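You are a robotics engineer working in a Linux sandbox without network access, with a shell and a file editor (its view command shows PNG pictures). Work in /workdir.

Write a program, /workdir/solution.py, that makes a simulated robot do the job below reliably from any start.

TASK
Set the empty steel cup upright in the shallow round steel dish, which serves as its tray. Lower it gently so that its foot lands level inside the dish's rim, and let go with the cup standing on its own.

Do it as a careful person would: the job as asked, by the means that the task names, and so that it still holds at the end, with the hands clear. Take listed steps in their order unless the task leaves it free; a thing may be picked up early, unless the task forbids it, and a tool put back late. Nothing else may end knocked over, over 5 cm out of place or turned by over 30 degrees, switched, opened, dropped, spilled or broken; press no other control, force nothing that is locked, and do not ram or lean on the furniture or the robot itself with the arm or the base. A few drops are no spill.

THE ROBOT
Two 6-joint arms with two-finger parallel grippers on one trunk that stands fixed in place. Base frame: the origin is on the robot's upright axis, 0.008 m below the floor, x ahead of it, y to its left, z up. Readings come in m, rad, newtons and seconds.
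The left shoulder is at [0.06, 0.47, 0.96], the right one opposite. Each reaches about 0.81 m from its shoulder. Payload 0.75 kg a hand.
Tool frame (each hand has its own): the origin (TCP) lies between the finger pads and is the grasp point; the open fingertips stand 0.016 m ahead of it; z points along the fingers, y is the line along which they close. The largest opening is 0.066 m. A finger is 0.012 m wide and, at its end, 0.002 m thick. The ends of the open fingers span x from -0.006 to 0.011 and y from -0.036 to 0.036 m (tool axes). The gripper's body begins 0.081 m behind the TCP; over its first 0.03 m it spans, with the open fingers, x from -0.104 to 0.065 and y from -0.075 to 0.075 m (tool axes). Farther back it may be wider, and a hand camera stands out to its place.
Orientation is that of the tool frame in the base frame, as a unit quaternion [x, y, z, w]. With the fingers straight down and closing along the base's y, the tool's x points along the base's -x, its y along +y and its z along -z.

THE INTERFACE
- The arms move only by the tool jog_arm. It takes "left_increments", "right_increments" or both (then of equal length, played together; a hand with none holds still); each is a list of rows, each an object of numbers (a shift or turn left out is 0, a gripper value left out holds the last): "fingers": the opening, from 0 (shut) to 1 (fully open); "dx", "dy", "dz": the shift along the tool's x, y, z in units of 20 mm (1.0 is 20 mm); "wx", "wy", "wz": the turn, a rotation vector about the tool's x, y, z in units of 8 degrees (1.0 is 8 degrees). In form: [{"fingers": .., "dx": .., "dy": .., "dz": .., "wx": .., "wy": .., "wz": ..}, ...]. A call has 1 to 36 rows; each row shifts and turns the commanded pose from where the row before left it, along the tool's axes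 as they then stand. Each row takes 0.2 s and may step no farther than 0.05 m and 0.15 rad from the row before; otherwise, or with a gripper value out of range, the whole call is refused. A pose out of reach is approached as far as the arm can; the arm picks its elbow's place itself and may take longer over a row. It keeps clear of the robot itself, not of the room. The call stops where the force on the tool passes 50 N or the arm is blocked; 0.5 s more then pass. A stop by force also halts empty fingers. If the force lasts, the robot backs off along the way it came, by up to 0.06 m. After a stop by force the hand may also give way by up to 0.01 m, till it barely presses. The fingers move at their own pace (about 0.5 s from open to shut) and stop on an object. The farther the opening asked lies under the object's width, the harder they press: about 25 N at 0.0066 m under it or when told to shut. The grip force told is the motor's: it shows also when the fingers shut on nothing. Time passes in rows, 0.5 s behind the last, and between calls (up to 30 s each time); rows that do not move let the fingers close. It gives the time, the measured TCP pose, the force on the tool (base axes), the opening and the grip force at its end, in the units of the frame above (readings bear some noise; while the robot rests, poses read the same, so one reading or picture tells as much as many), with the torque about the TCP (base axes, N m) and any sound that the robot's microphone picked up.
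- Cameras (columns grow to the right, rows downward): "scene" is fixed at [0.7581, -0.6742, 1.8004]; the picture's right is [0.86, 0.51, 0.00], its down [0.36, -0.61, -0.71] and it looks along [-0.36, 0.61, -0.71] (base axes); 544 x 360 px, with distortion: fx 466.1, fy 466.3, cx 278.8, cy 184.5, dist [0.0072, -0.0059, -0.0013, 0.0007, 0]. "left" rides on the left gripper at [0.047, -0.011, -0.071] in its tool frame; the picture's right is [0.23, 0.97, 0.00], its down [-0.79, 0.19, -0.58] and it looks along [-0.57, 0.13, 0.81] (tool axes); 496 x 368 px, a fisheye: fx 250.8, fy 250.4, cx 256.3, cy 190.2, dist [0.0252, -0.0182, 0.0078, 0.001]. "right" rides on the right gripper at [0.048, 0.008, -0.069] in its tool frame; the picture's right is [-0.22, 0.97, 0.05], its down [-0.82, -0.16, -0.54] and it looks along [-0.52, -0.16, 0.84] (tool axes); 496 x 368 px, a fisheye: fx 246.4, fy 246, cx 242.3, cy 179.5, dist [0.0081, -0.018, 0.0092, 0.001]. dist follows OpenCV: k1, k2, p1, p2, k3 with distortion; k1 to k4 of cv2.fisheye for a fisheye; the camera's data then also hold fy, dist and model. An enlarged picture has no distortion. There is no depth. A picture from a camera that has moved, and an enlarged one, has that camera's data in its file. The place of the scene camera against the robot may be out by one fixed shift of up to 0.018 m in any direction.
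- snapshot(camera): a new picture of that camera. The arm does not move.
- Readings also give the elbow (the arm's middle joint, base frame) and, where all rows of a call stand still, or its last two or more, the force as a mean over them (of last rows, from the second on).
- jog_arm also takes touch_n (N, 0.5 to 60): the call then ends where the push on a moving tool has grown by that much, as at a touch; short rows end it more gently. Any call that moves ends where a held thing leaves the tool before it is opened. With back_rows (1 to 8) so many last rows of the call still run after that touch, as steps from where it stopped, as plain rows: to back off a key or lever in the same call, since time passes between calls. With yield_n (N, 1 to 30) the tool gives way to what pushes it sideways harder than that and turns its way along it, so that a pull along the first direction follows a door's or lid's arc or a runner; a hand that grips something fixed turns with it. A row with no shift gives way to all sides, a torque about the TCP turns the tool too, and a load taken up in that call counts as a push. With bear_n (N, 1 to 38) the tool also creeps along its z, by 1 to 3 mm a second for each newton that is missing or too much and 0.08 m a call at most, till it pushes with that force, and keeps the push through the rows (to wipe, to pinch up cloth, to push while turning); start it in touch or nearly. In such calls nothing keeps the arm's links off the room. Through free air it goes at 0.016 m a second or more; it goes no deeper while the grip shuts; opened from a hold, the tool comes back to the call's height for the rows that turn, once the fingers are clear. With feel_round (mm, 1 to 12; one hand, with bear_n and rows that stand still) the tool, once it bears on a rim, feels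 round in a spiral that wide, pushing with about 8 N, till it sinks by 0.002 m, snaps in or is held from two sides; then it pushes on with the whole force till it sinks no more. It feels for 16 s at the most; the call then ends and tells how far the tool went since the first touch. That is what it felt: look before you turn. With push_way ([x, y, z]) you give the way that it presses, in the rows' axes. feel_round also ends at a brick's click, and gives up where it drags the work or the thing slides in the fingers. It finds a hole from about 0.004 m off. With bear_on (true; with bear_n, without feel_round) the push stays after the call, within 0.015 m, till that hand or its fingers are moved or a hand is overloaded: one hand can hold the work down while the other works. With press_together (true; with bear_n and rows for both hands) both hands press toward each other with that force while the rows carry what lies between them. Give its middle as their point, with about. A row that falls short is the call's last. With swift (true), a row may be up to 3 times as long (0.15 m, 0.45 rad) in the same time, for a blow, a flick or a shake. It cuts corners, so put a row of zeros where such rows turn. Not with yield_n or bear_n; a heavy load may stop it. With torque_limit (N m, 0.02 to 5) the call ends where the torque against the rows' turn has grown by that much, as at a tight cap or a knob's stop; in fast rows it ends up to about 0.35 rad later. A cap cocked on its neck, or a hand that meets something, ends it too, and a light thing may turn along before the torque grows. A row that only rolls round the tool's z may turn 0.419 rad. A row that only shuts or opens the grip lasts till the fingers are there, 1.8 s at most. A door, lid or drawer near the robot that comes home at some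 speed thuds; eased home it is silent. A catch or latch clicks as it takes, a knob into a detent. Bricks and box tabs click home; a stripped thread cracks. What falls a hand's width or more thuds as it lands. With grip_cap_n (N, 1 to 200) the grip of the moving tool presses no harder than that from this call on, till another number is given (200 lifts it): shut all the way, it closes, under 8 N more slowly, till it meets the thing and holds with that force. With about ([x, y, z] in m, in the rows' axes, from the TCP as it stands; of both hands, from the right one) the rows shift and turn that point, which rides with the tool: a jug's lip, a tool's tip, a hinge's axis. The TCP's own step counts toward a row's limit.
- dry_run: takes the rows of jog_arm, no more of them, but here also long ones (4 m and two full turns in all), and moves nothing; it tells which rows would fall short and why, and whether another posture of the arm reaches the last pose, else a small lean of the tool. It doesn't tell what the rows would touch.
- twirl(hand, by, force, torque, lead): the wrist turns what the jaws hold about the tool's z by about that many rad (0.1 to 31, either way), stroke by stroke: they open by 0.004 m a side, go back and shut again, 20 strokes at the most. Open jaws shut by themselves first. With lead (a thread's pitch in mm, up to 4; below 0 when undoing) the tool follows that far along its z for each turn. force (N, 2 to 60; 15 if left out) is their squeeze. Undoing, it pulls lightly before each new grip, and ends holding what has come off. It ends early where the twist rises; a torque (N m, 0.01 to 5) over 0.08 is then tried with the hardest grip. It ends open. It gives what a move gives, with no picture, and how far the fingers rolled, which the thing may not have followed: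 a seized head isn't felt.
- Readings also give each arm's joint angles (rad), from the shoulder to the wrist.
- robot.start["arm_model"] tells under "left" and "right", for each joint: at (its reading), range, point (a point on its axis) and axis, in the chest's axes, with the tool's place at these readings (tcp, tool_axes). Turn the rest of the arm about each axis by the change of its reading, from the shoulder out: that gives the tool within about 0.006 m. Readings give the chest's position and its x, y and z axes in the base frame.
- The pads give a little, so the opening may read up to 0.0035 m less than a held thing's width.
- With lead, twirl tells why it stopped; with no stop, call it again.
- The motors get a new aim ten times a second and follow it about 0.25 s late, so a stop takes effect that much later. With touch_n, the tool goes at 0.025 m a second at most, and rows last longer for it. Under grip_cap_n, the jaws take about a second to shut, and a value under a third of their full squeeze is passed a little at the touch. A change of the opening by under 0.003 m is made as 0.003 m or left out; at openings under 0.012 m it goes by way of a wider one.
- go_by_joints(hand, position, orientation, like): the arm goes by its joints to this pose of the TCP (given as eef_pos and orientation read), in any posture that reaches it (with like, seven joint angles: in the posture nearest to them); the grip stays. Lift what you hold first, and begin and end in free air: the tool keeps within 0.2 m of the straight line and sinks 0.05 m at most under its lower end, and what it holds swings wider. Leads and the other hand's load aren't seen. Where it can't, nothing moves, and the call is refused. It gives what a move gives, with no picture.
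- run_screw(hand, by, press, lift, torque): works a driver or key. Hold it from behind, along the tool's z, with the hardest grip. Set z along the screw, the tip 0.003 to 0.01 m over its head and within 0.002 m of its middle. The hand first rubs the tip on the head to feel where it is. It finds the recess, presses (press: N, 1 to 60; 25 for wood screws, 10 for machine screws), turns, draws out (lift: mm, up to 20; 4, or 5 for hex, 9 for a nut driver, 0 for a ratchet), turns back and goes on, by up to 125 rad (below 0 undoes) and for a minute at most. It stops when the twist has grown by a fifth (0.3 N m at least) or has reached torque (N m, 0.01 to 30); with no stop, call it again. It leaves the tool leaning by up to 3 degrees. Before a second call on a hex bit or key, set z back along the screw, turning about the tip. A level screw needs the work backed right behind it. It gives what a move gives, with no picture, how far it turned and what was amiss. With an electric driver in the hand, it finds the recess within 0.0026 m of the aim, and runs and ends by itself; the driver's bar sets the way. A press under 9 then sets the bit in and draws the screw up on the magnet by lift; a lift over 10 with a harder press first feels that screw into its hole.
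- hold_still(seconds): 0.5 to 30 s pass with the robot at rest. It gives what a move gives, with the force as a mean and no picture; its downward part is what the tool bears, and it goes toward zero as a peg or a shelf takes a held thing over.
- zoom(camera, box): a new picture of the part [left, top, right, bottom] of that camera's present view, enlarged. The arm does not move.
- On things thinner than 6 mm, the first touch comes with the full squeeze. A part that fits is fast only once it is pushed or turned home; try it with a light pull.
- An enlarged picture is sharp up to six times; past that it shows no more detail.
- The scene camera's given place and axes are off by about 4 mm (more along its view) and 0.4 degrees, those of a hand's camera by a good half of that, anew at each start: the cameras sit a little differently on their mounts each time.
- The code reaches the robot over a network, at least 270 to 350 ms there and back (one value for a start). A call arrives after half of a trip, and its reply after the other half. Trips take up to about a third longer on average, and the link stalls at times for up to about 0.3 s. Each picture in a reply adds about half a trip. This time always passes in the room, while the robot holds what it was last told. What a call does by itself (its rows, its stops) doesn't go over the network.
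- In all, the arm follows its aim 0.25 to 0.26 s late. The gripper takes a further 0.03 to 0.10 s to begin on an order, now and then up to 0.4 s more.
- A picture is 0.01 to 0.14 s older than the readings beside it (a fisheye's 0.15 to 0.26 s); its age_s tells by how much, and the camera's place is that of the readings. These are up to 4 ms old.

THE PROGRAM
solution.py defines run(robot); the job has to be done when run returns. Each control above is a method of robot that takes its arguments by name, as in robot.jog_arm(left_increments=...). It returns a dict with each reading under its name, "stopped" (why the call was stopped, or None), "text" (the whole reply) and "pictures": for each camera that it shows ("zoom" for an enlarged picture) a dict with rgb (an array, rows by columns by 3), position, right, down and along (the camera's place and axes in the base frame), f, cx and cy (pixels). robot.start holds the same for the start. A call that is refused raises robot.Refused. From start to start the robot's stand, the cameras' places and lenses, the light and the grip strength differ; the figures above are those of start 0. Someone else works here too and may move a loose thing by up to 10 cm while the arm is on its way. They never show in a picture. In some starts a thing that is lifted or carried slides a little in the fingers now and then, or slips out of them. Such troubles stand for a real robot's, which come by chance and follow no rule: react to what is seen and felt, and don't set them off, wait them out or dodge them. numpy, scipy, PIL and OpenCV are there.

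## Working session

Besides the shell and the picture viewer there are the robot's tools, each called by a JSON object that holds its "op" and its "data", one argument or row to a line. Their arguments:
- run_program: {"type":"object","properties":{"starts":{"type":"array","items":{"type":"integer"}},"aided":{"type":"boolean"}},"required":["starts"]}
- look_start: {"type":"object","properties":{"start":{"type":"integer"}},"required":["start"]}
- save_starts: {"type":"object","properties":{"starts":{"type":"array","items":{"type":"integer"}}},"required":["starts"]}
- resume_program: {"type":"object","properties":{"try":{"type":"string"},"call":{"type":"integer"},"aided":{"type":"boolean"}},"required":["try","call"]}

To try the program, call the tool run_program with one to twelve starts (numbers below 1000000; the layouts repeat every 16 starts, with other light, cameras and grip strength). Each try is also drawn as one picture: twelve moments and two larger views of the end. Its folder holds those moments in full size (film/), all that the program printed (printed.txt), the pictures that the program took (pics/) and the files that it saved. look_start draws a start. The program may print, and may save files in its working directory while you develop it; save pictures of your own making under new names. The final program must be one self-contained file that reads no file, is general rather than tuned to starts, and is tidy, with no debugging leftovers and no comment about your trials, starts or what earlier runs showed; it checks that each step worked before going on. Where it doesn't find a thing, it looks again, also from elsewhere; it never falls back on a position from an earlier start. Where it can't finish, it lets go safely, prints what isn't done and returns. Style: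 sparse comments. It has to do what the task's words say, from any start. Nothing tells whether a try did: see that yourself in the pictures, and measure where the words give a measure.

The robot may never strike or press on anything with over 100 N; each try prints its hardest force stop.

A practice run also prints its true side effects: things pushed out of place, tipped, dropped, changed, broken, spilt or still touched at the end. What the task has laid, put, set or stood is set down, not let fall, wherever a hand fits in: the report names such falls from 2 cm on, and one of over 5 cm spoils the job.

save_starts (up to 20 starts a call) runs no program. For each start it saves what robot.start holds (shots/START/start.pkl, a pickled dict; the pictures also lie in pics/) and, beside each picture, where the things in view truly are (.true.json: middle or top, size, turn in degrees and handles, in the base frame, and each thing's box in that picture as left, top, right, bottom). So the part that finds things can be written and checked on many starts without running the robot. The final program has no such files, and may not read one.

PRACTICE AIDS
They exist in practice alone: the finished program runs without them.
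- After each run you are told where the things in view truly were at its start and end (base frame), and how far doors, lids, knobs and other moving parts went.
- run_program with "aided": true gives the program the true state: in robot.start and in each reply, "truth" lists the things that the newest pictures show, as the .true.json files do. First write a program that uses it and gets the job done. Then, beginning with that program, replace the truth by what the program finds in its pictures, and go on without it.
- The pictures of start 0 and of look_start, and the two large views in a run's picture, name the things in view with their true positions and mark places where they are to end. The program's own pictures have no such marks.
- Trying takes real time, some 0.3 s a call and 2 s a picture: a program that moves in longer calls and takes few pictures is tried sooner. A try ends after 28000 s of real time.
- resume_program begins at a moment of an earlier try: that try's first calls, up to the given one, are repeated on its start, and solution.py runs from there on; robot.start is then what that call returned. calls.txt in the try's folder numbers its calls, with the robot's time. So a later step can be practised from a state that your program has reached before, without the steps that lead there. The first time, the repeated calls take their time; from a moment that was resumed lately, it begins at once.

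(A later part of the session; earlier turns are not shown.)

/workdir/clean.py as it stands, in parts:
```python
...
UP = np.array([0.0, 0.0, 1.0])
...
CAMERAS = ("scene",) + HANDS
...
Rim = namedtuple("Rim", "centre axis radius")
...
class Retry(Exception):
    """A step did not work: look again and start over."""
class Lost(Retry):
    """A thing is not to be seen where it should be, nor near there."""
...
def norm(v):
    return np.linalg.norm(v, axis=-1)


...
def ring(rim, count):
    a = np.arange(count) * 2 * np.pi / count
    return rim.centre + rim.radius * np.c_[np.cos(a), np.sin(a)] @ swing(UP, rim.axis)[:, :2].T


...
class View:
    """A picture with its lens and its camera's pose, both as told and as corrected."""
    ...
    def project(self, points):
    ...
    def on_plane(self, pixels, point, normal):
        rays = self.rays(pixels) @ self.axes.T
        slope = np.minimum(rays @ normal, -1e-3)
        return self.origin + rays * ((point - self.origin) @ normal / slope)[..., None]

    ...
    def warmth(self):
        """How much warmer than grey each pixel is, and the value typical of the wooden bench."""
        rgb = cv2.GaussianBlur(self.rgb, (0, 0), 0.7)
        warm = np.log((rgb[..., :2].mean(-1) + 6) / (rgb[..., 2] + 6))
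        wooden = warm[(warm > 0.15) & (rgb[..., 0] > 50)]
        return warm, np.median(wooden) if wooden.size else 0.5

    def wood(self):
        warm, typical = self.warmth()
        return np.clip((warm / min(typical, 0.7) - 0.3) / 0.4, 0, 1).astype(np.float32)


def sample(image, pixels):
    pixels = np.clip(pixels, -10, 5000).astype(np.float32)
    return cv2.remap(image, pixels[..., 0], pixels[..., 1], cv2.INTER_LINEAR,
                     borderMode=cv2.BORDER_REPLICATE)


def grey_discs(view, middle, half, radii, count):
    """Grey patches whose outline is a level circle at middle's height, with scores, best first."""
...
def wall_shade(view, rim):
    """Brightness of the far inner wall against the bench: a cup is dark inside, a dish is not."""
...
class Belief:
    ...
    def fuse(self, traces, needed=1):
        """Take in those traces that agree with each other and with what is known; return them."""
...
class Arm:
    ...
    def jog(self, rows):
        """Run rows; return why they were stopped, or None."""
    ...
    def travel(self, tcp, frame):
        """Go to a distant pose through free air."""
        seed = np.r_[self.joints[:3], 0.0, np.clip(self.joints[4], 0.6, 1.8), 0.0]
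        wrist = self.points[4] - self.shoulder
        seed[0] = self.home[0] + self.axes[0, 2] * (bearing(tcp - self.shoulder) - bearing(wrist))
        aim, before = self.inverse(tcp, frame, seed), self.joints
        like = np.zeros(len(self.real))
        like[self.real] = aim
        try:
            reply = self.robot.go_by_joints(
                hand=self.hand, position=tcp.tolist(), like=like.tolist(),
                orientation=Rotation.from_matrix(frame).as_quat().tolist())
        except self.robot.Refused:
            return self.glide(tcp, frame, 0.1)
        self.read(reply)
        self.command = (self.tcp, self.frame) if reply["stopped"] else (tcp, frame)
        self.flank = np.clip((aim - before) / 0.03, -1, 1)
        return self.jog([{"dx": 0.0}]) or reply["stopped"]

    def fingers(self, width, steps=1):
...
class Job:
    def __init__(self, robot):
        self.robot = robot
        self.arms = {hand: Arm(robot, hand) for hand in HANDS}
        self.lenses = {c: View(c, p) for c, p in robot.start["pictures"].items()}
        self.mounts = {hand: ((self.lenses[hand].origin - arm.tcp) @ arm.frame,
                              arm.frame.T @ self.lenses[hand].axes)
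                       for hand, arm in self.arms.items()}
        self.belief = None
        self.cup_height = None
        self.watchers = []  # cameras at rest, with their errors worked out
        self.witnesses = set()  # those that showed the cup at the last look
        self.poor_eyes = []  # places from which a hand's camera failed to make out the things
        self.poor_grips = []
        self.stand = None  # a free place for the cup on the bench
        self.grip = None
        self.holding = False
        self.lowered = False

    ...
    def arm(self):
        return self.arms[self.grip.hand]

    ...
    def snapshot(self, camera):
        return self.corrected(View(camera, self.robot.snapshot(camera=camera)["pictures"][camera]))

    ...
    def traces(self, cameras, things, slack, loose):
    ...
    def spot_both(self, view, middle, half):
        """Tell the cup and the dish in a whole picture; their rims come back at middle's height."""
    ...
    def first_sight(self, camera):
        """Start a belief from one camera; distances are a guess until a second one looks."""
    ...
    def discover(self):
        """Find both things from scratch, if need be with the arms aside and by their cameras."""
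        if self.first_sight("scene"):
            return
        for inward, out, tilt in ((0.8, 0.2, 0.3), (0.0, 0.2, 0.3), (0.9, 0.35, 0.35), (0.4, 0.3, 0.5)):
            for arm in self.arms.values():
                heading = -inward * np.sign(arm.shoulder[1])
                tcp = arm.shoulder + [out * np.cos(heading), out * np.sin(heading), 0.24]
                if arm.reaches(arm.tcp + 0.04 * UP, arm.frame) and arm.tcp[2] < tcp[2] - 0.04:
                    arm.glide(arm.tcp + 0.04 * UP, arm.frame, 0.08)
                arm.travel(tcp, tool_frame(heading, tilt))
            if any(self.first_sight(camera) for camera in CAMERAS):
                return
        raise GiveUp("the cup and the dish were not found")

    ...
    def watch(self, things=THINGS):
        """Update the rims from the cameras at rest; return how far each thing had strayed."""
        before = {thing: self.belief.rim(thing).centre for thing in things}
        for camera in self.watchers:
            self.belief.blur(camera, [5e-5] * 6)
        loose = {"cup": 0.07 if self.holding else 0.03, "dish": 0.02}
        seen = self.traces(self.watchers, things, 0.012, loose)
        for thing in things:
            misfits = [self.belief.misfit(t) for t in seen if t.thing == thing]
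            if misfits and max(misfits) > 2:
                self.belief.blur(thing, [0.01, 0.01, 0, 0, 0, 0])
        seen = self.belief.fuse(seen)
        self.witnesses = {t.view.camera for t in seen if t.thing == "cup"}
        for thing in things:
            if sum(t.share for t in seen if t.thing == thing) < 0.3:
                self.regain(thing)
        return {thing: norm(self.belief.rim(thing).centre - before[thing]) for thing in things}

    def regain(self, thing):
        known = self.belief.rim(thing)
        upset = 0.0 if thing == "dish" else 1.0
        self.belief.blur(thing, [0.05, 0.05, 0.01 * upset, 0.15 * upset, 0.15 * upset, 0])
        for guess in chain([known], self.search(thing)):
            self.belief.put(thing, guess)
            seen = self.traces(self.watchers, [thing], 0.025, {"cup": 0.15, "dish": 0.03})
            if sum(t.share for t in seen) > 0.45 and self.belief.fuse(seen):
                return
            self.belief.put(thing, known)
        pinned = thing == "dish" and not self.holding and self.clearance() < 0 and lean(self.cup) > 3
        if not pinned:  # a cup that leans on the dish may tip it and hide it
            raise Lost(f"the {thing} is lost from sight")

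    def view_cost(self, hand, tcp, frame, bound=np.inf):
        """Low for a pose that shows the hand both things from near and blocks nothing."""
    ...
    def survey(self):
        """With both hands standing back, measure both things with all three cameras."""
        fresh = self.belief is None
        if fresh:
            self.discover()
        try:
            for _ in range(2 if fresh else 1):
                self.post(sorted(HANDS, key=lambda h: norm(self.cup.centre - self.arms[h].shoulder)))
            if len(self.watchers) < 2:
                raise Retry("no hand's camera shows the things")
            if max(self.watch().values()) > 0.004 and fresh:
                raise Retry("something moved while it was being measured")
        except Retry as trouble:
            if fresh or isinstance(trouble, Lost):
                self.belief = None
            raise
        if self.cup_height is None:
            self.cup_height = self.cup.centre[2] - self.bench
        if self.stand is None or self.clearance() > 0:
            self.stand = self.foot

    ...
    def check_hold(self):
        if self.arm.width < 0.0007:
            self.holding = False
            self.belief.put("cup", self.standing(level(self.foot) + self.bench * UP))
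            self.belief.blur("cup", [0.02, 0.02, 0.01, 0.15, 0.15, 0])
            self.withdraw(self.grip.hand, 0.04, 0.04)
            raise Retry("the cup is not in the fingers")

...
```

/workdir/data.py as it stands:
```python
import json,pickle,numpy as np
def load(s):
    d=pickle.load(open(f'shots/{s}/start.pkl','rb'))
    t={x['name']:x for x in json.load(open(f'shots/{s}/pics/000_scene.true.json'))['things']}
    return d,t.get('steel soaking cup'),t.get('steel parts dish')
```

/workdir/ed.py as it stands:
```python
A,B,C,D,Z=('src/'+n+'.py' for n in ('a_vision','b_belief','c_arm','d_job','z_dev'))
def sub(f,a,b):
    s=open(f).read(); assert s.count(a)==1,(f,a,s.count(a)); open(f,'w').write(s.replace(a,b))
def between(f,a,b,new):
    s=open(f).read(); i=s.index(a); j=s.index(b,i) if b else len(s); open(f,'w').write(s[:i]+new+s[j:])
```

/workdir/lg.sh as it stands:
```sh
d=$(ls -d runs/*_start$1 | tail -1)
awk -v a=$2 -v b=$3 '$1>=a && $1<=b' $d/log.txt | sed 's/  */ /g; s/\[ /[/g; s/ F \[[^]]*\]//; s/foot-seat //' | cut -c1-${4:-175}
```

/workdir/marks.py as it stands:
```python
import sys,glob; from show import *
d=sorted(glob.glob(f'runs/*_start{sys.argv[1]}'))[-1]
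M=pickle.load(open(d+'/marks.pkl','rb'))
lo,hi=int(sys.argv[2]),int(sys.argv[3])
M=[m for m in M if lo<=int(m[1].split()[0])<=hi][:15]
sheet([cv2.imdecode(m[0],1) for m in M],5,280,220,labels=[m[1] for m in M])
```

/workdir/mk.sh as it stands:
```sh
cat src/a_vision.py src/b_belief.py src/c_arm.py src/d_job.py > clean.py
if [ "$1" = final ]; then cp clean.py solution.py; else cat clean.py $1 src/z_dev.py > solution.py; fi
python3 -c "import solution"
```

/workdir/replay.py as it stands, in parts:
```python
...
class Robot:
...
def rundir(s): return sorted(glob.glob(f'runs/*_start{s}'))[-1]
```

```bash
cd /workdir && python3 summ.py | cut -c1-230 | grep -v "no hand"; sh lg.sh 81 0 32 200; python3 marks.py 81 0 28
```

```text
026_start80 ['180', '185.4'] ['right -1 [35.  0.]', 'left -1 [50.  0.]'] err 2.7 lift [' tilt 2/0', ' tilt 2/0'] land ['[-80 -87 31] tilt 0/0', '[ 0 -1 35] tilt 0/0'] end [ 1 -2 35] tilt 0/0 dishmoves 0 rej 0
      90 > regain cup
      92 !! pick_up Retry the cup was moved
026_start81 ['218', '209.1'] [] err 14.9 lift [] land [] end [ 12 -156 29] tilt 0/0 dishmoves 0 rej 61
026_start82 ['84', '91.2'] ['left -1 [37.5 15. ]'] err 1.6 lift [' tilt 2/0'] land ['[ 0 -2 33] tilt 1/0'] end [-1 -2 33] tilt 0/0 dishmoves 0 rej 0
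026_start83 ['124', '128.0'] ['right 1 [ 32.5 -15. ]'] err 1.9 lift [' tilt 3/0'] land ['[ 1 0 33] tilt 1/0'] end [ 2 -1 32] tilt 0/0 dishmoves 1 rej 0
      41 > regain cup
      46 !! pick_up Retry the cup was moved
026_start84 ['89', '88.1'] ['left -1 [10.  0.]'] err 2.1 lift [' tilt 1/0'] land ['[ 1 -1 33] tilt 0/0'] end [ 1 -1 32] tilt 0/0 dishmoves 0 rej 0
026_start85 ['90', '86.7'] ['left 1 [42.5  0. ]'] err 1.5 lift [' tilt 0/0'] land ['[ 0 -1 33] tilt 1/0'] end [ 0 -1 33] tilt 0/0 dishmoves 0 rej 0
026_start86 ['140', '151.2'] ['right 1 [ 35. -15.]', 'left -1 [47.5  0. ]'] err 2.3 lift [' tilt 3/0', ' tilt 2/0'] land ['[-78 -81 30] tilt 0/0', '[ 1 0 35] tilt 0/0'] end [ 2 0 35] tilt 0/0 dishmoves 0 rej 0
026_start87 ['130', '132.8'] ['right 1 [ 25. -15.]'] err 4.4 lift [' tilt 2/0'] land ['[ 0 -1 30] tilt 0/0'] end [ 0 -1 30] tilt 0/0 dishmoves 1 rej 0
      39 > regain cup
      45 !! pick_up Retry the cup was moved
026_start88 ['78', '78.6'] ['right -1 [35. 15.]'] err 1.6 lift [' tilt 4/0'] land ['[ 0 -1 35] tilt 0/0'] end [ 0 1 34] tilt 0/0 dishmoves 0 rej 0
026_start89 ['76', '72.6'] ['right -1 [40.  0.]'] err 1.6 lift [' tilt 1/0'] land ['[ 0 -1 34] tilt 1/0'] end [ 0 -1 33] tilt 0/0 dishmoves 0 rej 0
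026_start90 ['88', '92.3'] ['right -1 [30. 15.]'] err 2.4 lift [' tilt 1/0'] land ['[ 2 0 32] tilt 1/0'] end [ 3 1 32] tilt 0/0 dishmoves 0 rej 0
026_start91 ['196', '204.9'] ['left -1 [35.  0.]', 'left -1 [37.5  0. ]', 'left -1 [20.  0.]'] err 46.7 lift [' tilt 0/0', ' tilt 3/0', ' tilt 1/0'] land ['[-1 0 30] tilt 0/0'] end [ 1 -1 30] tilt 0/0 dishmoves 1 rej 2
      50 STOPPED stopped in row 7 (left hand): the held thing left the tool; the commanded pose is now the measured 
      51 !! lift Retry the cup is not in the fingers
      99 > regain cup
      105 > regain dish
      113 !! regain Lost the dish is lost from sight
      114 STOPPED stopped in row 1 (left hand): the held thing left the tool; the commanded pose is now the measured
      123 > regain cup
 0 0.0 > survey
 5 6.6 move r [414. -350. 1220.] miss [0.3 -1.8 -4.4] [-0.2 0.9 -0.4] w 65.9 spare 55
 6 8.5 move l [274. 80. 1139.] miss [0.8 -1.7 -4.4] [0.2 0.2 0. ] w 65.9 spare 19
 8 11.5 move l [318. 159. 1209.] miss [4.7 -5.7 -13.8] [1.6 1.4 0.1] w 65.9 spare 65
 10 11.5 watch sc:0.97/0.3 sd:0.65/0.9 [1.9 -170.2 -12.7] lean [0. -0.] | true [12 -156 29] tilt 0/0 err [-10. -14.2 -5.2] DISH [0.478, 0.04, 0.937]
 13 11.5 take right rc:0.60/64.9X rd:0.41/78.0X shift [0. 0. 0.] turn [0. 0. 0.]
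 16 11.5 take left lc:1.00/40.9X ld:0.94/46.3X shift [0. 0. 0.] turn [0. 0. 0.]
 18 20.9 move r [240. -125. 1191.] miss [1.8 6.7 -13. ] [-2.2 1. 0.4] w 65.9 spare 74
 20 23.4 move l [299. 195. 1266.] miss [6.3 -8.1 -14.7] [1.6 1.6 -0.1] w 65.9 spare 39
 22 23.4 watch sc:0.97/0.3 sd:0.64/0.8 [1.9 -167.7 -12.5] lean [0. -0.] | true [12 -156 29] tilt 0/0 err [-10. -11.7 -5.6]
 25 23.4 take right rc:0.95/70.6X rd:0.75/154.2X shift [0. 0. 0.] turn [0. 0. 0.]
 28 23.4 take left lc:1.00/13.9X ld:0.98/57.6X shift [0. 0. 0.] turn [0. 0. 0.]
 28 23.4 !! survey Retry no hand's camera shows the things
 28 23.4 > survey
```

View /workdir/v/a.png

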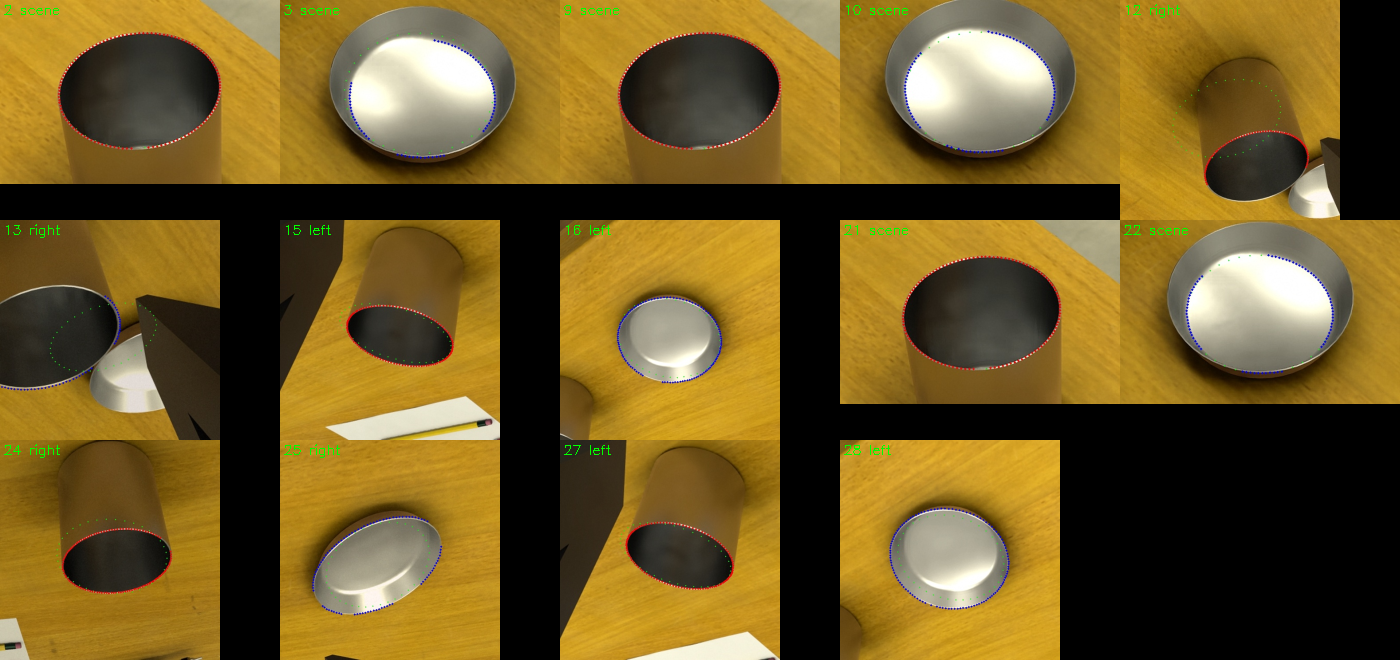

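```bash
cd /workdir && cat t_det2.py; ls shots | wc -l; cat > t_81.py <<'E'
import sys,replay,clean,numpy as np
from clean import *
np.set_printoptions(precision=3,suppress=True)
r=replay.Robot(replay.rundir(81)); j=clean.Job(r)
view=j.snapshot('scene'); middle=np.array([0.5,0,0.93])
for radii in ((0.02,0.075),(0.02,0.042),(0.044,0.075)):
    for d,s in grey_discs(view,middle,(0.4,0.95),radii,6): print(radii,d.centre,'%.3f %.2f %.2f'%(d.radius,s,wall_shade(view,d)))
E
python3 t_81.py
```

```text
import json,time
from clean import *
from data import load
def pic(p):
    d=json.load(open(p+'.json')); d['rgb']=cv2.imread(p+'.png')[...,::-1]; return d
def ev(v,c,d,mid,half,tol=.6):
    D=grey_discs(v,mid,half,(.02,.075),8); out=[]
    idx=[]
    for t in (c,d):
        p=v.on_plane(v.project(np.array(t)),mid,UP)
        k=[i for i,(r,s) in enumerate(D) if norm(r.centre-p)<tol*r.radius and i not in idx]
        idx+=k[:1]; out+= [k[0],D[k[0]][1],wall_shade(v,D[k[0]][0]),D[k[0]][0].radius*(v.origin[2]-t[2])/(v.origin[2]-mid[2])] if k else [9,0,0,0]
    return out+[max([s for i,(r,s) in enumerate(D) if i not in idx]+[0])]
def top(t): return t['centre'][:2]+t['foot_top_z'][1:]
np.set_printoptions(precision=2,suppress=True,linewidth=150)
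R=[]; t0=time.time()
for s in range(80):
    st,c,d=load(s); r=ev(View('scene',st['pictures']['scene']),top(c),top(d),np.array([.5,0,.93]),(.4,.95)); r[3]/=c['size'][0]/2; r[7]/=d['size'][0]/2; R.append(r)
    if max(r[0],r[4])>1 or abs(r[3]-1)>.12 or abs(r[7]-1)>.12: print(s,np.array(r))
print(np.percentile(R,[0,10,50,90,100],axis=0),(time.time()-t0)/80)
st,c,d=load(2); print(np.array(ev(View('scene',pic('runs/015_start2/pics/033_scene')),[.311,-.153,1.031],top(d),np.array([.5,0,.93]),(.4,.95))))
for f in ['2/pics/014_right','2/pics/017_left','3/pics/014_right','3/pics/017_left','5/pics/011_left','5/pics/012_right','7/pics/014_right','7/pics/017_left']:
    v=View('left',pic('runs/011_start'+f)); print(f,[('%.2f/%.2f/%.0f'%(s,wall_shade(v,r),r.radius*1e3)) for r,s in grey_discs(v,np.array([.4,0.03,.946]),(.3,.35),(.02,.075),4)])
80
(0.02, 0.075) [0.473 0.034 0.93 ] 0.038 1.14 1.52
(0.02, 0.075) [ 0.442 -0.181  0.93 ] 0.042 0.95 0.22
(0.02, 0.075) [ 0.873 -0.232  0.93 ] 0.020 0.58 0.17
(0.02, 0.075) [ 0.698 -0.266  0.93 ] 0.028 0.53 1.08
(0.02, 0.075) [ 0.487 -0.121  0.93 ] 0.035 0.52 0.66
(0.02, 0.075) [ 0.676 -0.801  0.93 ] 0.042 0.48 1.25
(0.02, 0.042) [0.473 0.034 0.93 ] 0.038 1.14 1.52
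(0.02, 0.042) [ 0.442 -0.181  0.93 ] 0.040 0.94 0.22
(0.02, 0.042) [ 0.873 -0.232  0.93 ] 0.020 0.58 0.17
(0.02, 0.042) [ 0.698 -0.266  0.93 ] 0.028 0.53 1.08
(0.02, 0.042) [ 0.487 -0.121  0.93 ] 0.035 0.52 0.66
(0.02, 0.042) [ 0.675 -0.799  0.93 ] 0.040 0.48 1.20
(0.044, 0.075) [0.464 0.026 0.93 ] 0.046 1.08 0.66
(0.044, 0.075) [ 0.444 -0.178  0.93 ] 0.044 0.92 0.21
(0.044, 0.075) [ 0.676 -0.806  0.93 ] 0.046 0.54 1.31
(0.044, 0.075) [ 0.14  -0.386  0.93 ] 0.056 0.53 0.40
(0.044, 0.075) [ 0.684 -0.854  0.93 ] 0.044 0.53 1.37
(0.044, 0.075) [ 0.204 -0.462  0.93 ] 0.044 0.50 0.33
```

```bash
cd /workdir && cat >> t_81.py <<'E'
K=8
D=[grey_discs(view,middle,(0.4,0.95),r,1)[0][0] for r in ((0.02,0.042),(0.044,0.075))]
c=view.project(D[0].centre).astype(int); lo=c-30
crop=lambda a:cv2.resize(a[lo[1]:lo[1]+60,lo[0]:lo[0]+60],None,fx=K,fy=K,interpolation=cv2.INTER_NEAREST)
im=crop(view.rgb[...,::-1].astype('u1')); w=crop(np.repeat((view.wood()*255).astype('u1')[...,None],3,2))
for d,col in zip(D,((0,0,255),(0,255,0))):
    for u in (view.project(ring(d,40))-lo+.5)*K:
        for a in (im,w): cv2.circle(a,tuple(np.int32(u)),2,col,-1)
cv2.imwrite('v/a.png',np.hstack([im,w]))
E
python3 t_81.py >/dev/null
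```

```text
(no output)
```

View /workdir/v/a.png

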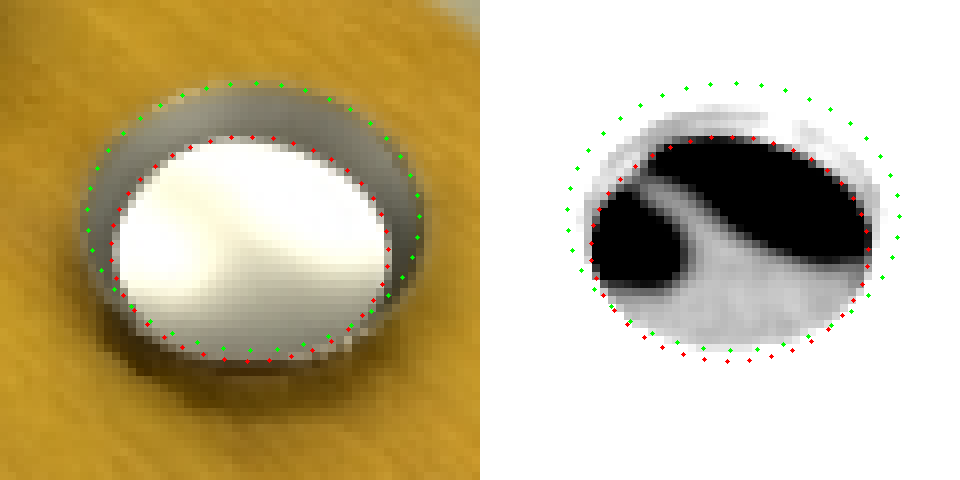

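```bash
cd /workdir && cat data.py; cat > t_warm.py <<'E'
import glob,pickle,replay
from clean import *
from data import load
np.set_printoptions(precision=2,suppress=True,linewidth=150)
def top(t): return np.array(t['centre'][:2]+t['foot_top_z'][1:])
def st(v,d):
    warm,typ=v.warmth(); lit=warm[v.rgb[...,0]>50]
    p=np.percentile(lit,92); new=np.median(lit[lit>0.5*p])
    R=d['size'][0]/2
    at=lambda ks:np.median(sample(warm,v.project(np.array([ring(Rim(top(d),UP,k*R),48) for k in ks]))))
    return [typ,new,at((1.5,1.7)),at((.3,.5,.6)),np.percentile(lit,25),(lit>0.5*new).mean()]
R=[]
for s in sorted(int(x[6:]) for x in glob.glob('shots/*')):
    s0,c,d=load(s); r=st(View('scene',s0['pictures']['scene']),d); R.append(r)
    if abs(np.log(r[0]/r[2]))>.3 or abs(np.log(r[1]/r[2]))>.3 or r[3]>.12 or r[3]/r[2]>.2: print(s,np.array(r))
print('old new wood dish p25 share');print(np.percentile(R,[0,10,50,90,100],axis=0))
E
python3 t_warm.py
```

```text
import json,pickle,numpy as np
def load(s):
    d=pickle.load(open(f'shots/{s}/start.pkl','rb'))
    t={x['name']:x for x in json.load(open(f'shots/{s}/pics/000_scene.true.json'))['things']}
    return d,t.get('steel soaking cup'),t.get('steel parts dish')
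old new wood dish p25 share
[[ 0.34  0.34  0.36 -0.2  -0.17  0.28]
 [ 0.52  0.52  0.5  -0.1  -0.09  0.36]
 [ 0.68  0.69  0.68 -0.04 -0.03  0.43]
 [ 1.    1.    0.99  0.03  0.04  0.51]
 [ 1.35  1.35  1.45  0.1   0.11  0.65]]
```

{"op": "save_starts", "data": {
  "starts": [80,81,82,83,84,85,86,87,88,89,90,91,92,93,94,95,96,97,98,99]
}}

```text
shots/80: start.pkl, pics/000_scene.true.json, pics/000_right.true.json, pics/000_left.true.json
shots/81: start.pkl, pics/000_scene.true.json, pics/000_right.true.json, pics/000_left.true.json
shots/82: start.pkl, pics/000_scene.true.json, pics/000_right.true.json, pics/000_left.true.json
shots/83: start.pkl, pics/000_scene.true.json, pics/000_right.true.json, pics/000_left.true.json
shots/84: start.pkl, pics/000_scene.true.json, pics/000_right.true.json, pics/000_left.true.json
shots/85: start.pkl, pics/000_scene.true.json, pics/000_right.true.json, pics/000_left.true.json
shots/86: start.pkl, pics/000_scene.true.json, pics/000_right.true.json, pics/000_left.true.json
shots/87: start.pkl, pics/000_scene.true.json, pics/000_right.true.json, pics/000_left.true.json
shots/88: start.pkl, pics/000_scene.true.json, pics/000_right.true.json, pics/000_left.true.json
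shots/89: start.pkl, pics/000_scene.true.json, pics/000_right.true.json, pics/000_left.true.json
shots/90: start.pkl, pics/000_scene.true.json, pics/000_right.true.json, pics/000_left.true.json
shots/91: start.pkl, pics/000_scene.true.json, pics/000_right.true.json, pics/000_left.true.json
shots/92: start.pkl, pics/000_scene.true.json, pics/000_right.true.json, pics/000_left.true.json
shots/93: start.pkl, pics/000_scene.true.json, pics/000_right.true.json, pics/000_left.true.json
shots/94: start.pkl, pics/000_scene.true.json, pics/000_right.true.json, pics/000_left.true.json
shots/95: start.pkl, pics/000_scene.true.json, pics/000_right.true.json, pics/000_left.true.json
shots/96: start.pkl, pics/000_scene.true.json, pics/000_right.true.json, pics/000_left.true.json
shots/97: start.pkl, pics/000_scene.true.json, pics/000_right.true.json, pics/000_left.true.json
shots/98: start.pkl, pics/000_scene.true.json, pics/000_right.true.json, pics/000_left.true.json
shots/99: start.pkl, pics/000_scene.true.json, pics/000_right.true.json, pics/000_left.true.json
```

{"op": "save_starts", "data": {
  "starts": [100,101,102,103,104,105,106,107,108,109,110,111,112,113,114,115,116,117,118,119]
}}

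```text
shots/100: start.pkl, pics/000_scene.true.json, pics/000_right.true.json, pics/000_left.true.json
shots/101: start.pkl, pics/000_scene.true.json, pics/000_right.true.json, pics/000_left.true.json
shots/102: start.pkl, pics/000_scene.true.json, pics/000_right.true.json, pics/000_left.true.json
shots/103: start.pkl, pics/000_scene.true.json, pics/000_right.true.json, pics/000_left.true.json
shots/104: start.pkl, pics/000_scene.true.json, pics/000_right.true.json, pics/000_left.true.json
shots/105: start.pkl, pics/000_scene.true.json, pics/000_right.true.json, pics/000_left.true.json
shots/106: start.pkl, pics/000_scene.true.json, pics/000_right.true.json, pics/000_left.true.json
shots/107: start.pkl, pics/000_scene.true.json, pics/000_right.true.json, pics/000_left.true.json
shots/108: start.pkl, pics/000_scene.true.json, pics/000_right.true.json, pics/000_left.true.json
shots/109: start.pkl, pics/000_scene.true.json, pics/000_right.true.json, pics/000_left.true.json
shots/110: start.pkl, pics/000_scene.true.json, pics/000_right.true.json, pics/000_left.true.json
shots/111: start.pkl, pics/000_scene.true.json, pics/000_right.true.json, pics/000_left.true.json
shots/112: start.pkl, pics/000_scene.true.json, pics/000_right.true.json, pics/000_left.true.json
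shots/113: start.pkl, pics/000_scene.true.json, pics/000_right.true.json, pics/000_left.true.json
shots/114: start.pkl, pics/000_scene.true.json, pics/000_right.true.json, pics/000_left.true.json
shots/115: start.pkl, pics/000_scene.true.json, pics/000_right.true.json, pics/000_left.true.json
shots/116: start.pkl, pics/000_scene.true.json, pics/000_right.true.json, pics/000_left.true.json
shots/117: start.pkl, pics/000_scene.true.json, pics/000_right.true.json, pics/000_left.true.json
shots/118: start.pkl, pics/000_scene.true.json, pics/000_right.true.json, pics/000_left.true.json
shots/119: start.pkl, pics/000_scene.true.json, pics/000_right.true.json, pics/000_left.true.json
```

{"op": "save_starts", "data": {
  "starts": [120,121,122,123,124,125,126,127,128,129,130,131,132,133,134,135,136,137,138,139]
}}

```text
shots/120: start.pkl, pics/000_scene.true.json, pics/000_right.true.json, pics/000_left.true.json
shots/121: start.pkl, pics/000_scene.true.json, pics/000_right.true.json, pics/000_left.true.json
shots/122: start.pkl, pics/000_scene.true.json, pics/000_right.true.json, pics/000_left.true.json
shots/123: start.pkl, pics/000_scene.true.json, pics/000_right.true.json, pics/000_left.true.json
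shots/124: start.pkl, pics/000_scene.true.json, pics/000_right.true.json, pics/000_left.true.json
shots/125: start.pkl, pics/000_scene.true.json, pics/000_right.true.json, pics/000_left.true.json
shots/126: start.pkl, pics/000_scene.true.json, pics/000_right.true.json, pics/000_left.true.json
shots/127: start.pkl, pics/000_scene.true.json, pics/000_right.true.json, pics/000_left.true.json
shots/128: start.pkl, pics/000_scene.true.json, pics/000_right.true.json, pics/000_left.true.json
shots/129: start.pkl, pics/000_scene.true.json, pics/000_right.true.json, pics/000_left.true.json
shots/130: start.pkl, pics/000_scene.true.json, pics/000_right.true.json, pics/000_left.true.json
shots/131: start.pkl, pics/000_scene.true.json, pics/000_right.true.json, pics/000_left.true.json
shots/132: start.pkl, pics/000_scene.true.json, pics/000_right.true.json, pics/000_left.true.json
shots/133: start.pkl, pics/000_scene.true.json, pics/000_right.true.json, pics/000_left.true.json
shots/134: start.pkl, pics/000_scene.true.json, pics/000_right.true.json, pics/000_left.true.json
shots/135: start.pkl, pics/000_scene.true.json, pics/000_right.true.json, pics/000_left.true.json
shots/136: start.pkl, pics/000_scene.true.json, pics/000_right.true.json, pics/000_left.true.json
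shots/137: start.pkl, pics/000_scene.true.json, pics/000_right.true.json, pics/000_left.true.json
shots/138: start.pkl, pics/000_scene.true.json, pics/000_right.true.json, pics/000_left.true.json
shots/139: start.pkl, pics/000_scene.true.json, pics/000_right.true.json, pics/000_left.true.json
```

{"op": "save_starts", "data": {
  "starts": [140,141,142,143,144,145,146,147,148,149,150,151,152,153,154,155,156,157,158,159]
}}

```text
shots/140: start.pkl, pics/000_scene.true.json, pics/000_right.true.json, pics/000_left.true.json
shots/141: start.pkl, pics/000_scene.true.json, pics/000_right.true.json, pics/000_left.true.json
shots/142: start.pkl, pics/000_scene.true.json, pics/000_right.true.json, pics/000_left.true.json
shots/143: start.pkl, pics/000_scene.true.json, pics/000_right.true.json, pics/000_left.true.json
shots/144: start.pkl, pics/000_scene.true.json, pics/000_right.true.json, pics/000_left.true.json
shots/145: start.pkl, pics/000_scene.true.json, pics/000_right.true.json, pics/000_left.true.json
shots/146: start.pkl, pics/000_scene.true.json, pics/000_right.true.json, pics/000_left.true.json
shots/147: start.pkl, pics/000_scene.true.json, pics/000_right.true.json, pics/000_left.true.json
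shots/148: start.pkl, pics/000_scene.true.json, pics/000_right.true.json, pics/000_left.true.json
shots/149: start.pkl, pics/000_scene.true.json, pics/000_right.true.json, pics/000_left.true.json
shots/150: start.pkl, pics/000_scene.true.json, pics/000_right.true.json, pics/000_left.true.json
shots/151: start.pkl, pics/000_scene.true.json, pics/000_right.true.json, pics/000_left.true.json
shots/152: start.pkl, pics/000_scene.true.json, pics/000_right.true.json, pics/000_left.true.json
shots/153: start.pkl, pics/000_scene.true.json, pics/000_right.true.json, pics/000_left.true.json
shots/154: start.pkl, pics/000_scene.true.json, pics/000_right.true.json, pics/000_left.true.json
shots/155: start.pkl, pics/000_scene.true.json, pics/000_right.true.json, pics/000_left.true.json
shots/156: start.pkl, pics/000_scene.true.json, pics/000_right.true.json, pics/000_left.true.json
shots/157: start.pkl, pics/000_scene.true.json, pics/000_right.true.json, pics/000_left.true.json
shots/158: start.pkl, pics/000_scene.true.json, pics/000_right.true.json, pics/000_left.true.json
shots/159: start.pkl, pics/000_scene.true.json, pics/000_right.true.json, pics/000_left.true.json
```

{"op": "save_starts", "data": {
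  "starts": [160,161,162,163,164,165,166,167,168,169,170,171,172,173,174,175,176,177,178,179]
}}

```text
shots/160: start.pkl, pics/000_scene.true.json, pics/000_right.true.json, pics/000_left.true.json
shots/161: start.pkl, pics/000_scene.true.json, pics/000_right.true.json, pics/000_left.true.json
shots/162: start.pkl, pics/000_scene.true.json, pics/000_right.true.json, pics/000_left.true.json
shots/163: start.pkl, pics/000_scene.true.json, pics/000_right.true.json, pics/000_left.true.json
shots/164: start.pkl, pics/000_scene.true.json, pics/000_right.true.json, pics/000_left.true.json
shots/165: start.pkl, pics/000_scene.true.json, pics/000_right.true.json, pics/000_left.true.json
shots/166: start.pkl, pics/000_scene.true.json, pics/000_right.true.json, pics/000_left.true.json
shots/167: start.pkl, pics/000_scene.true.json, pics/000_right.true.json, pics/000_left.true.json
shots/168: start.pkl, pics/000_scene.true.json, pics/000_right.true.json, pics/000_left.true.json
shots/169: start.pkl, pics/000_scene.true.json, pics/000_right.true.json, pics/000_left.true.json
shots/170: start.pkl, pics/000_scene.true.json, pics/000_right.true.json, pics/000_left.true.json
shots/171: start.pkl, pics/000_scene.true.json, pics/000_right.true.json, pics/000_left.true.json
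shots/172: start.pkl, pics/000_scene.true.json, pics/000_right.true.json, pics/000_left.true.json
shots/173: start.pkl, pics/000_scene.true.json, pics/000_right.true.json, pics/000_left.true.json
shots/174: start.pkl, pics/000_scene.true.json, pics/000_right.true.json, pics/000_left.true.json
shots/175: start.pkl, pics/000_scene.true.json, pics/000_right.true.json, pics/000_left.true.json
shots/176: start.pkl, pics/000_scene.true.json, pics/000_right.true.json, pics/000_left.true.json
shots/177: start.pkl, pics/000_scene.true.json, pics/000_right.true.json, pics/000_left.true.json
shots/178: start.pkl, pics/000_scene.true.json, pics/000_right.true.json, pics/000_left.true.json
shots/179: start.pkl, pics/000_scene.true.json, pics/000_right.true.json, pics/000_left.true.json
```

```bash
cd /workdir && python3 t_warm.py
```

```text
81 [0.24 1.38 1.38 0.07 0.15 0.28]
167 [0.68 0.69 0.69 0.12 0.12 0.41]
old new wood dish p25 share
[[ 0.24  0.34  0.35 -0.2  -0.17  0.28]
 [ 0.49  0.49  0.48 -0.1  -0.09  0.36]
 [ 0.68  0.69  0.68 -0.03 -0.03  0.42]
 [ 0.97  0.99  0.99  0.03  0.04  0.51]
 [ 1.69  1.75  1.84  0.12  0.15  0.68]]
```

```bash
cd /workdir && cat > e.py <<'E'
from ed import *
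sub(D,"""        if self.first_sight("scene"):
            return
""","""        cameras = np.roll(CAMERAS, -self.failed_surveys).tolist()
        if self.first_sight(cameras[0]):
            return
""")
sub(D,"for camera in CAMERAS):\n                return","for camera in cameras):\n                return")
sub(D,"""            if fresh or isinstance(trouble, Lost):
                self.belief = None
            raise
""","""            if fresh or isinstance(trouble, Lost):
                self.belief = None
            self.failed_surveys += fresh
            raise
        self.failed_surveys = 0
""")
sub(D,"""        self.cup_height = None
""","""        self.failed_surveys = 0
        self.cup_height = None
""")
E
python3 e.py; sh mk.sh; sh lg.sh 91 36 56 200; sh lg.sh 91 80 130 200
```

```text
 37 35.2 watch sc:1.00/0.3 sd:0.97/0.5 rc:0.99/0.3 rd:0.81/0.6 [17.7 -153.8 -3.6] lean [0. 0.] | true [17 -156 26] tilt 0/0 err [0.7 2.2 0.7]
 38 35.2 sight lc:0.78/0.2 shift [-2.8 3.3 -3.6] turn [3.7 -2.8 -0.2]
 39 40.5 move l [386. -124. 951.] miss [-1.1 0.7 0.3] [0.4 0.2 -0.2] w 65.9 spare 20
 41 40.5 watch sc:0.94/0.3 rc:0.84/0.3 [17.8 -154.2 -3.4] lean [0. 0.] | true [17 -156 26] tilt 0/0 err [0.8 1.8 0.9]
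 42 40.5 sight lc:0.69/0.1 shift [-3.1 3.3 -3.6] turn [3.8 -2.9 -0.2]
 43 43.6 fingers 31.0
 44 45.9 move l [389. -125. 924.] miss [1.3 0.2 -0.5] [0.2 -0.1 -0.2] w 31.0 spare 26
 45 47.5 move l [386. -126. 914.] miss [-1.3 -0.5 -2.7] [-0.1 0.4 0.2] w 31.0 spare 29
 47 47.5 watch sc:0.79/0.3 rc:0.79/0.4 [17.8 -154.2 -3.4] lean [0. 0.] | true [17 -156 26] tilt 0/0 err [0.8 1.8 0.8]
 48 50.4 move l [390. -125. 918.] miss [1.8 0. 1.4] [0.2 -0.6 0.2] w 31.0 spare 28
 49 52.7 fingers 4.5
 49 52.7 grip left -1 [35. 0.] w,depth [5.4 19.9]
 49 52.7 > lift
 50 55.6 STOPPED stopped in row 7 (left hand): the held thing left the tool; the commanded pose is now the measured one
 50 55.6 move l [389. -125. 940.] miss [-0.2 0.6 -4.6] [0.4 0.2 -0.2] w 0.0 spare 22
 51 58.0 move l [387. -124. 962.] miss [-1.4 1.2 -18.4] [1.3 0.7 -0.5] w 0.0 spare 13
 51 58.0 !! lift Retry the cup is not in the fingers
 51 58.0 > survey
 52 60.6 move l [380. -105. 1032.] miss [3.1 0. 0.2] [0.3 -0.1 0.6] w 0.0 spare 7
 54 63.9 move l [172. 140. 1155.] miss [1.1 -5.9 -10.1] [1.7 0.5 -0. ] w 0.0 spare 136
 55 65.4 fingers 65.9
 80 89.5 move l [387. -141. 913.] miss [-0.5 0.4 -6. ] [0.5 0.4 -0.1] w 31.8 spare 22
 82 89.5 watch sc:0.81/0.3 rc:0.72/0.5 [17.2 -170.4 -3.2] lean [0.1 0.2] | true [17 -171 26] tilt 0/0 err [0.2 0.7 1.1]
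 83 92.3 move l [389. -141. 914.] miss [1.4 0.5 -5.1] [0.3 -0.2 0.3] w 31.8 spare 23
 84 94.2 fingers 5.0
 84 94.2 grip left -1 [37.5 0. ] w,depth [5.4 18.7]
 84 94.2 > lift
 85 96.4 move l [388. -141. 941.] miss [-0.8 -0.2 -2. ] [0. -0.3 -0.4] w 4.6 spare 17
 89 96.4 watch sc:0.82/0.4 sd:0.38/0.5 rc:0.79/0.5 rd:0.59/0.6 [23.1 -178.4 21.2] lean [-2.5 0.5] | true [21 -179 51] tilt 3/0 err [0.5 0.9 0.5]
 89 96.4 > carry
 90 101.5 move l [383. -81. 944.] miss [0.2 0.5 -0.8] [0.4 0.3 0.1] w 4.3 spare 63
 94 101.5 watch sc:0.78/0.7 sd:0.35/0.4 rc:0.69/1.4 rd:0.71/0.4 [16. -121.4 24.3] lean [-1.6 2.5] | true [14 -122 54] tilt 3/0 err [1.1 2.1 0.5]
 95 106.2 move l [376. -23. 949.] miss [-0.5 -0.5 3.5] [-0.6 -0.4 0.1] w 9.1 spare 105
 99 106.2 > regain cup
101 106.2 regained sc:0.56/121.9X rc:0.72/0.4 [-18.6 -78. 9.5] lean [-0.1 0.4] | true [28 -95 26] tilt 0/0 err [-46.7 17.2 13.8] DISH [0.338, 0.043, 0.85]
101 106.2 watch sc:0.56/121.9X rc:0.72/0.4 [-18.6 -78. 9.5] lean [-0.1 0.4] | true [28 -95 26] tilt 0/0 err [-46.7 17.2 13.8]
105 106.2 > regain dish
113 106.2 !! regain Lost the dish is lost from sight
113 106.2 > set_aside
114 118.2 STOPPED stopped in row 1 (left hand): the held thing left the tool; the commanded pose is now the measured one
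114 118.2 move l [376. -23. 953.] miss [0.4 0.3 -11.4] [-0.8 -0.4 0. ] w 0.0 spare 105
115 120.6 move l [375. -23. 974.] miss [-1. 0.5 -19.6] [1.5 1.2 -0.2] w 0.0 spare 92
115 120.6 > survey
117 123.7 move r [215. -233. 1123.] miss [2.3 1.8 -5.9] [-1.3 1.2 -0.1] w 65.9 spare 223
118 126.0 move l [377. -23. 1044.] miss [1.5 -0.2 3.4] [-0.2 -0.1 0.2] w 0.0 spare 63
120 129.3 move l [208. 233. 1124.] miss [2.1 -3.2 -5.7] [0.6 0.9 0.3] w 0.0 spare 218
121 130.7 fingers 65.6
123 130.7 > regain cup
126 130.7 regained sc:0.90/0.2 [28.3 -93.8 -3.5] lean [0.3 0.1] | true [28 -95 26] tilt 0/0 err [0.5 1.3 0.8]
126 130.7 watch sc:0.90/0.2 [28.3 -93.8 -3.5] lean [0.3 0.1] | true [28 -95 26] tilt 0/0 err [0.5 1.3 0.8]
128 130.7 take right rc:1.00/0.3 rd:0.88/0.4 shift [3.9 -5.9 2.9] turn [-2.7 -0.9 0.6]
130 130.7 take left lc:1.00/0.2 ld:0.98/0.6 shift [4.9 2.9 -0.3] turn [4. -2.3 -0.5]
```

{"op": "run_program", "data": {
  "starts": [81],
  "aided": true
}}

```text
start 81: the program ran to its end; ended at 121 s after 118 calls; force stops 0; side effects: none; picture: runs/032_start81/film.png
truly, at the start (base frame, m): steel soaking cup middle [0.49, -0.116, 0.966], turned -75.0 degrees; steel parts dish middle [0.478, 0.04, 0.937], turned -104.0 degrees
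truly, at the end (base frame, m): steel soaking cup middle [0.48, 0.04, 0.97], turned -77.0 degrees; steel parts dish middle [0.478, 0.04, 0.937], turned -104.0 degrees
truly, parts that move: screwdriver chuck turns from 0 (shut) to 360 (open) degrees: -0 at the start, -0 to -0 on the way, -0 at the end; torque setting sleeve turns from 0 (shut) to 1800 (open) degrees: 0 at the start, 0 to 0 on the way, 0 at the end; right bench drawer slides from 0 (shut) to 392 (open) mm: 0 at the start, 0 to 0 on the way, 0 at the end; left bench drawer slides from 0 (shut) to 392 (open) mm: 0 at the start, 0 to 0 on the way, 0 at the end
Looking again: no hand's camera shows the things.
The cup stands on its own in the dish.
```

```bash
cd /workdir && python3 summ.py | cut -c1-200; cat > e.py <<'E'
from ed import *
sub(A,"""        wooden = warm[(warm > 0.15) & (rgb[..., 0] > 50)]
""","""        lit = warm[rgb[..., 0] >= min(50, rgb[..., 0].max())]
        wooden = lit[lit > max(0.15, 0.5 * np.percentile(lit, 92))]
""")
E
python3 e.py; sh mk.sh; python3 marks.py 91 96 113
cat > t_spot.py <<'E'
import glob,types
from clean import *
from data import load
np.set_printoptions(precision=2,suppress=True,linewidth=150)
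def top(t): return np.array(t['centre'][:2]+t['foot_top_z'][1:])
def one(s):
    s0,c,d=load(s); v=View('scene',s0['pictures']['scene']); mid=np.array([.5,0,.93])
    p=Job.spot_both(None,v,mid,(.4,.95))
    if not p: return [s,9,0,9,0]
    r=[s]
    for k,t in (('cup',c),('dish',d)):
        q=v.on_plane(v.project(top(t)),mid,UP)
        r+=[norm(p[k].centre-q)/p[k].radius,p[k].radius*(v.origin[2]-top(t)[2])/(v.origin[2]-mid[2])/(t['size'][0]/2)]
    return r
if __name__=='__main__':
    from multiprocessing import Pool
    R=np.array(Pool(4).map(one,sorted(int(x[6:]) for x in glob.glob('shots/*'))))
    for r in R:
        if max(r[1],r[3])>.7 or max(abs(r[2]-1),abs(r[4]-1))>.11: print(r)
    print(np.percentile(R,[0,10,50,90,100],axis=0))
E
time python3 t_spot.py
```

```text
032_start81 ['118', '117.2'] ['right 1 [40.  0.]'] err 11.7 lift [' tilt 4/0'] land ['[ 2 1 34] tilt 1/0'] end [ 2 0 33] tilt 0/0 dishmoves 0 rej 8
      28 !! survey Retry no hand's camera shows the things
[[  0.     0.03   0.9    0.02   0.96]
 [ 17.9    0.12   0.96   0.09   0.99]
 [ 89.5    0.26   0.99   0.22   1.02]
 [161.1    0.42   1.02   0.34   1.04]
 [179.     0.69   1.04   0.49   1.06]]
real	2m25.239s
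user	4m28.611s
sys	0m5.210s
```

View /workdir/v/a.png

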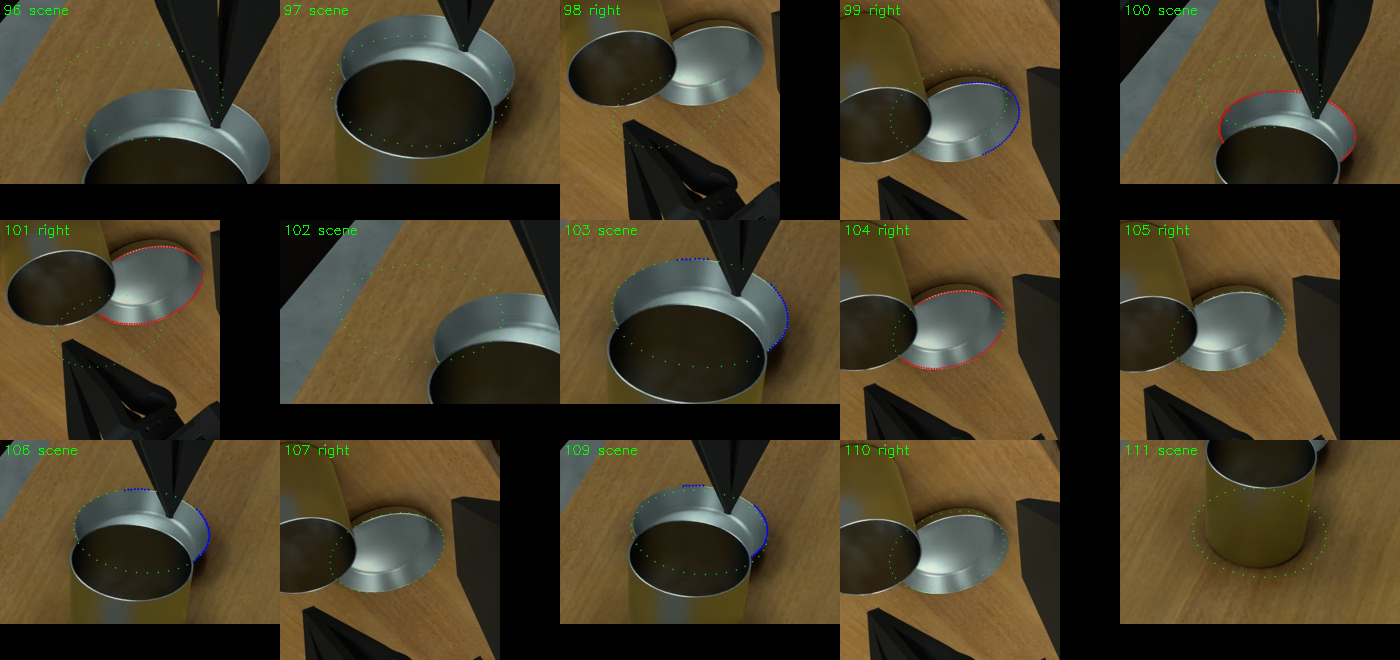

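```bash
cd /workdir && cat > e.py <<'E'
from ed import *
sub(D,"""        seen = self.belief.fuse(seen)
        self.witnesses = {t.view.camera for t in seen if t.thing == "cup"}
        for thing in things:
            if sum(t.share for t in seen if t.thing == thing) < 0.3:
                self.regain(thing)
""","""        seen = self.belief.fuse(seen)
        for thing in things:
            if sum(t.share for t in seen if t.thing == thing) < 0.3:
                seen += self.regain(thing)
        self.witnesses = {t.view.camera for t in seen if t.thing == "cup"}
""")
sub(D,"""    def regain(self, thing):
        known =""","""    def regain(self, thing):
        \"\"\"Find a thing that is not where it was believed to be; return its traces.\"\"\"
        if self.holding:
            self.arm.rest()
            self.check_hold()
        known =""")
sub(D,"""            if sum(t.share for t in seen) > 0.45 and self.belief.fuse(seen):
                return
""","""            if sum(t.share for t in seen) > 0.45 and (seen := self.belief.fuse(seen)):
                return seen
""")
sub(D,"""            raise Lost(f"the {thing} is lost from sight")
""","""            raise Lost(f"the {thing} is lost from sight")
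        return ()
""")
sub(D,"""                raise Retry("something moved while it was being measured")
""","""                raise Retry("something moved while it was being measured")
            if len(self.witnesses) < 2:
                raise Lost("no two cameras agree on the cup")
""")
sub(C,"""        return self.jog([{"dx": 0.0}]) or reply["stopped"]
""","""        return self.rest() or reply["stopped"]

    def rest(self):
        return self.jog([{"dx": 0.0}])
""")
E
python3 e.py; cat > x_reset.py <<'E'

_lg=Job.let_go
def _l(s):
    _lg(s); s.belief=None
Job.let_go=_l
E
sh mk.sh x_reset.py; python3 --version
```

```text
Python 3.13.15
```

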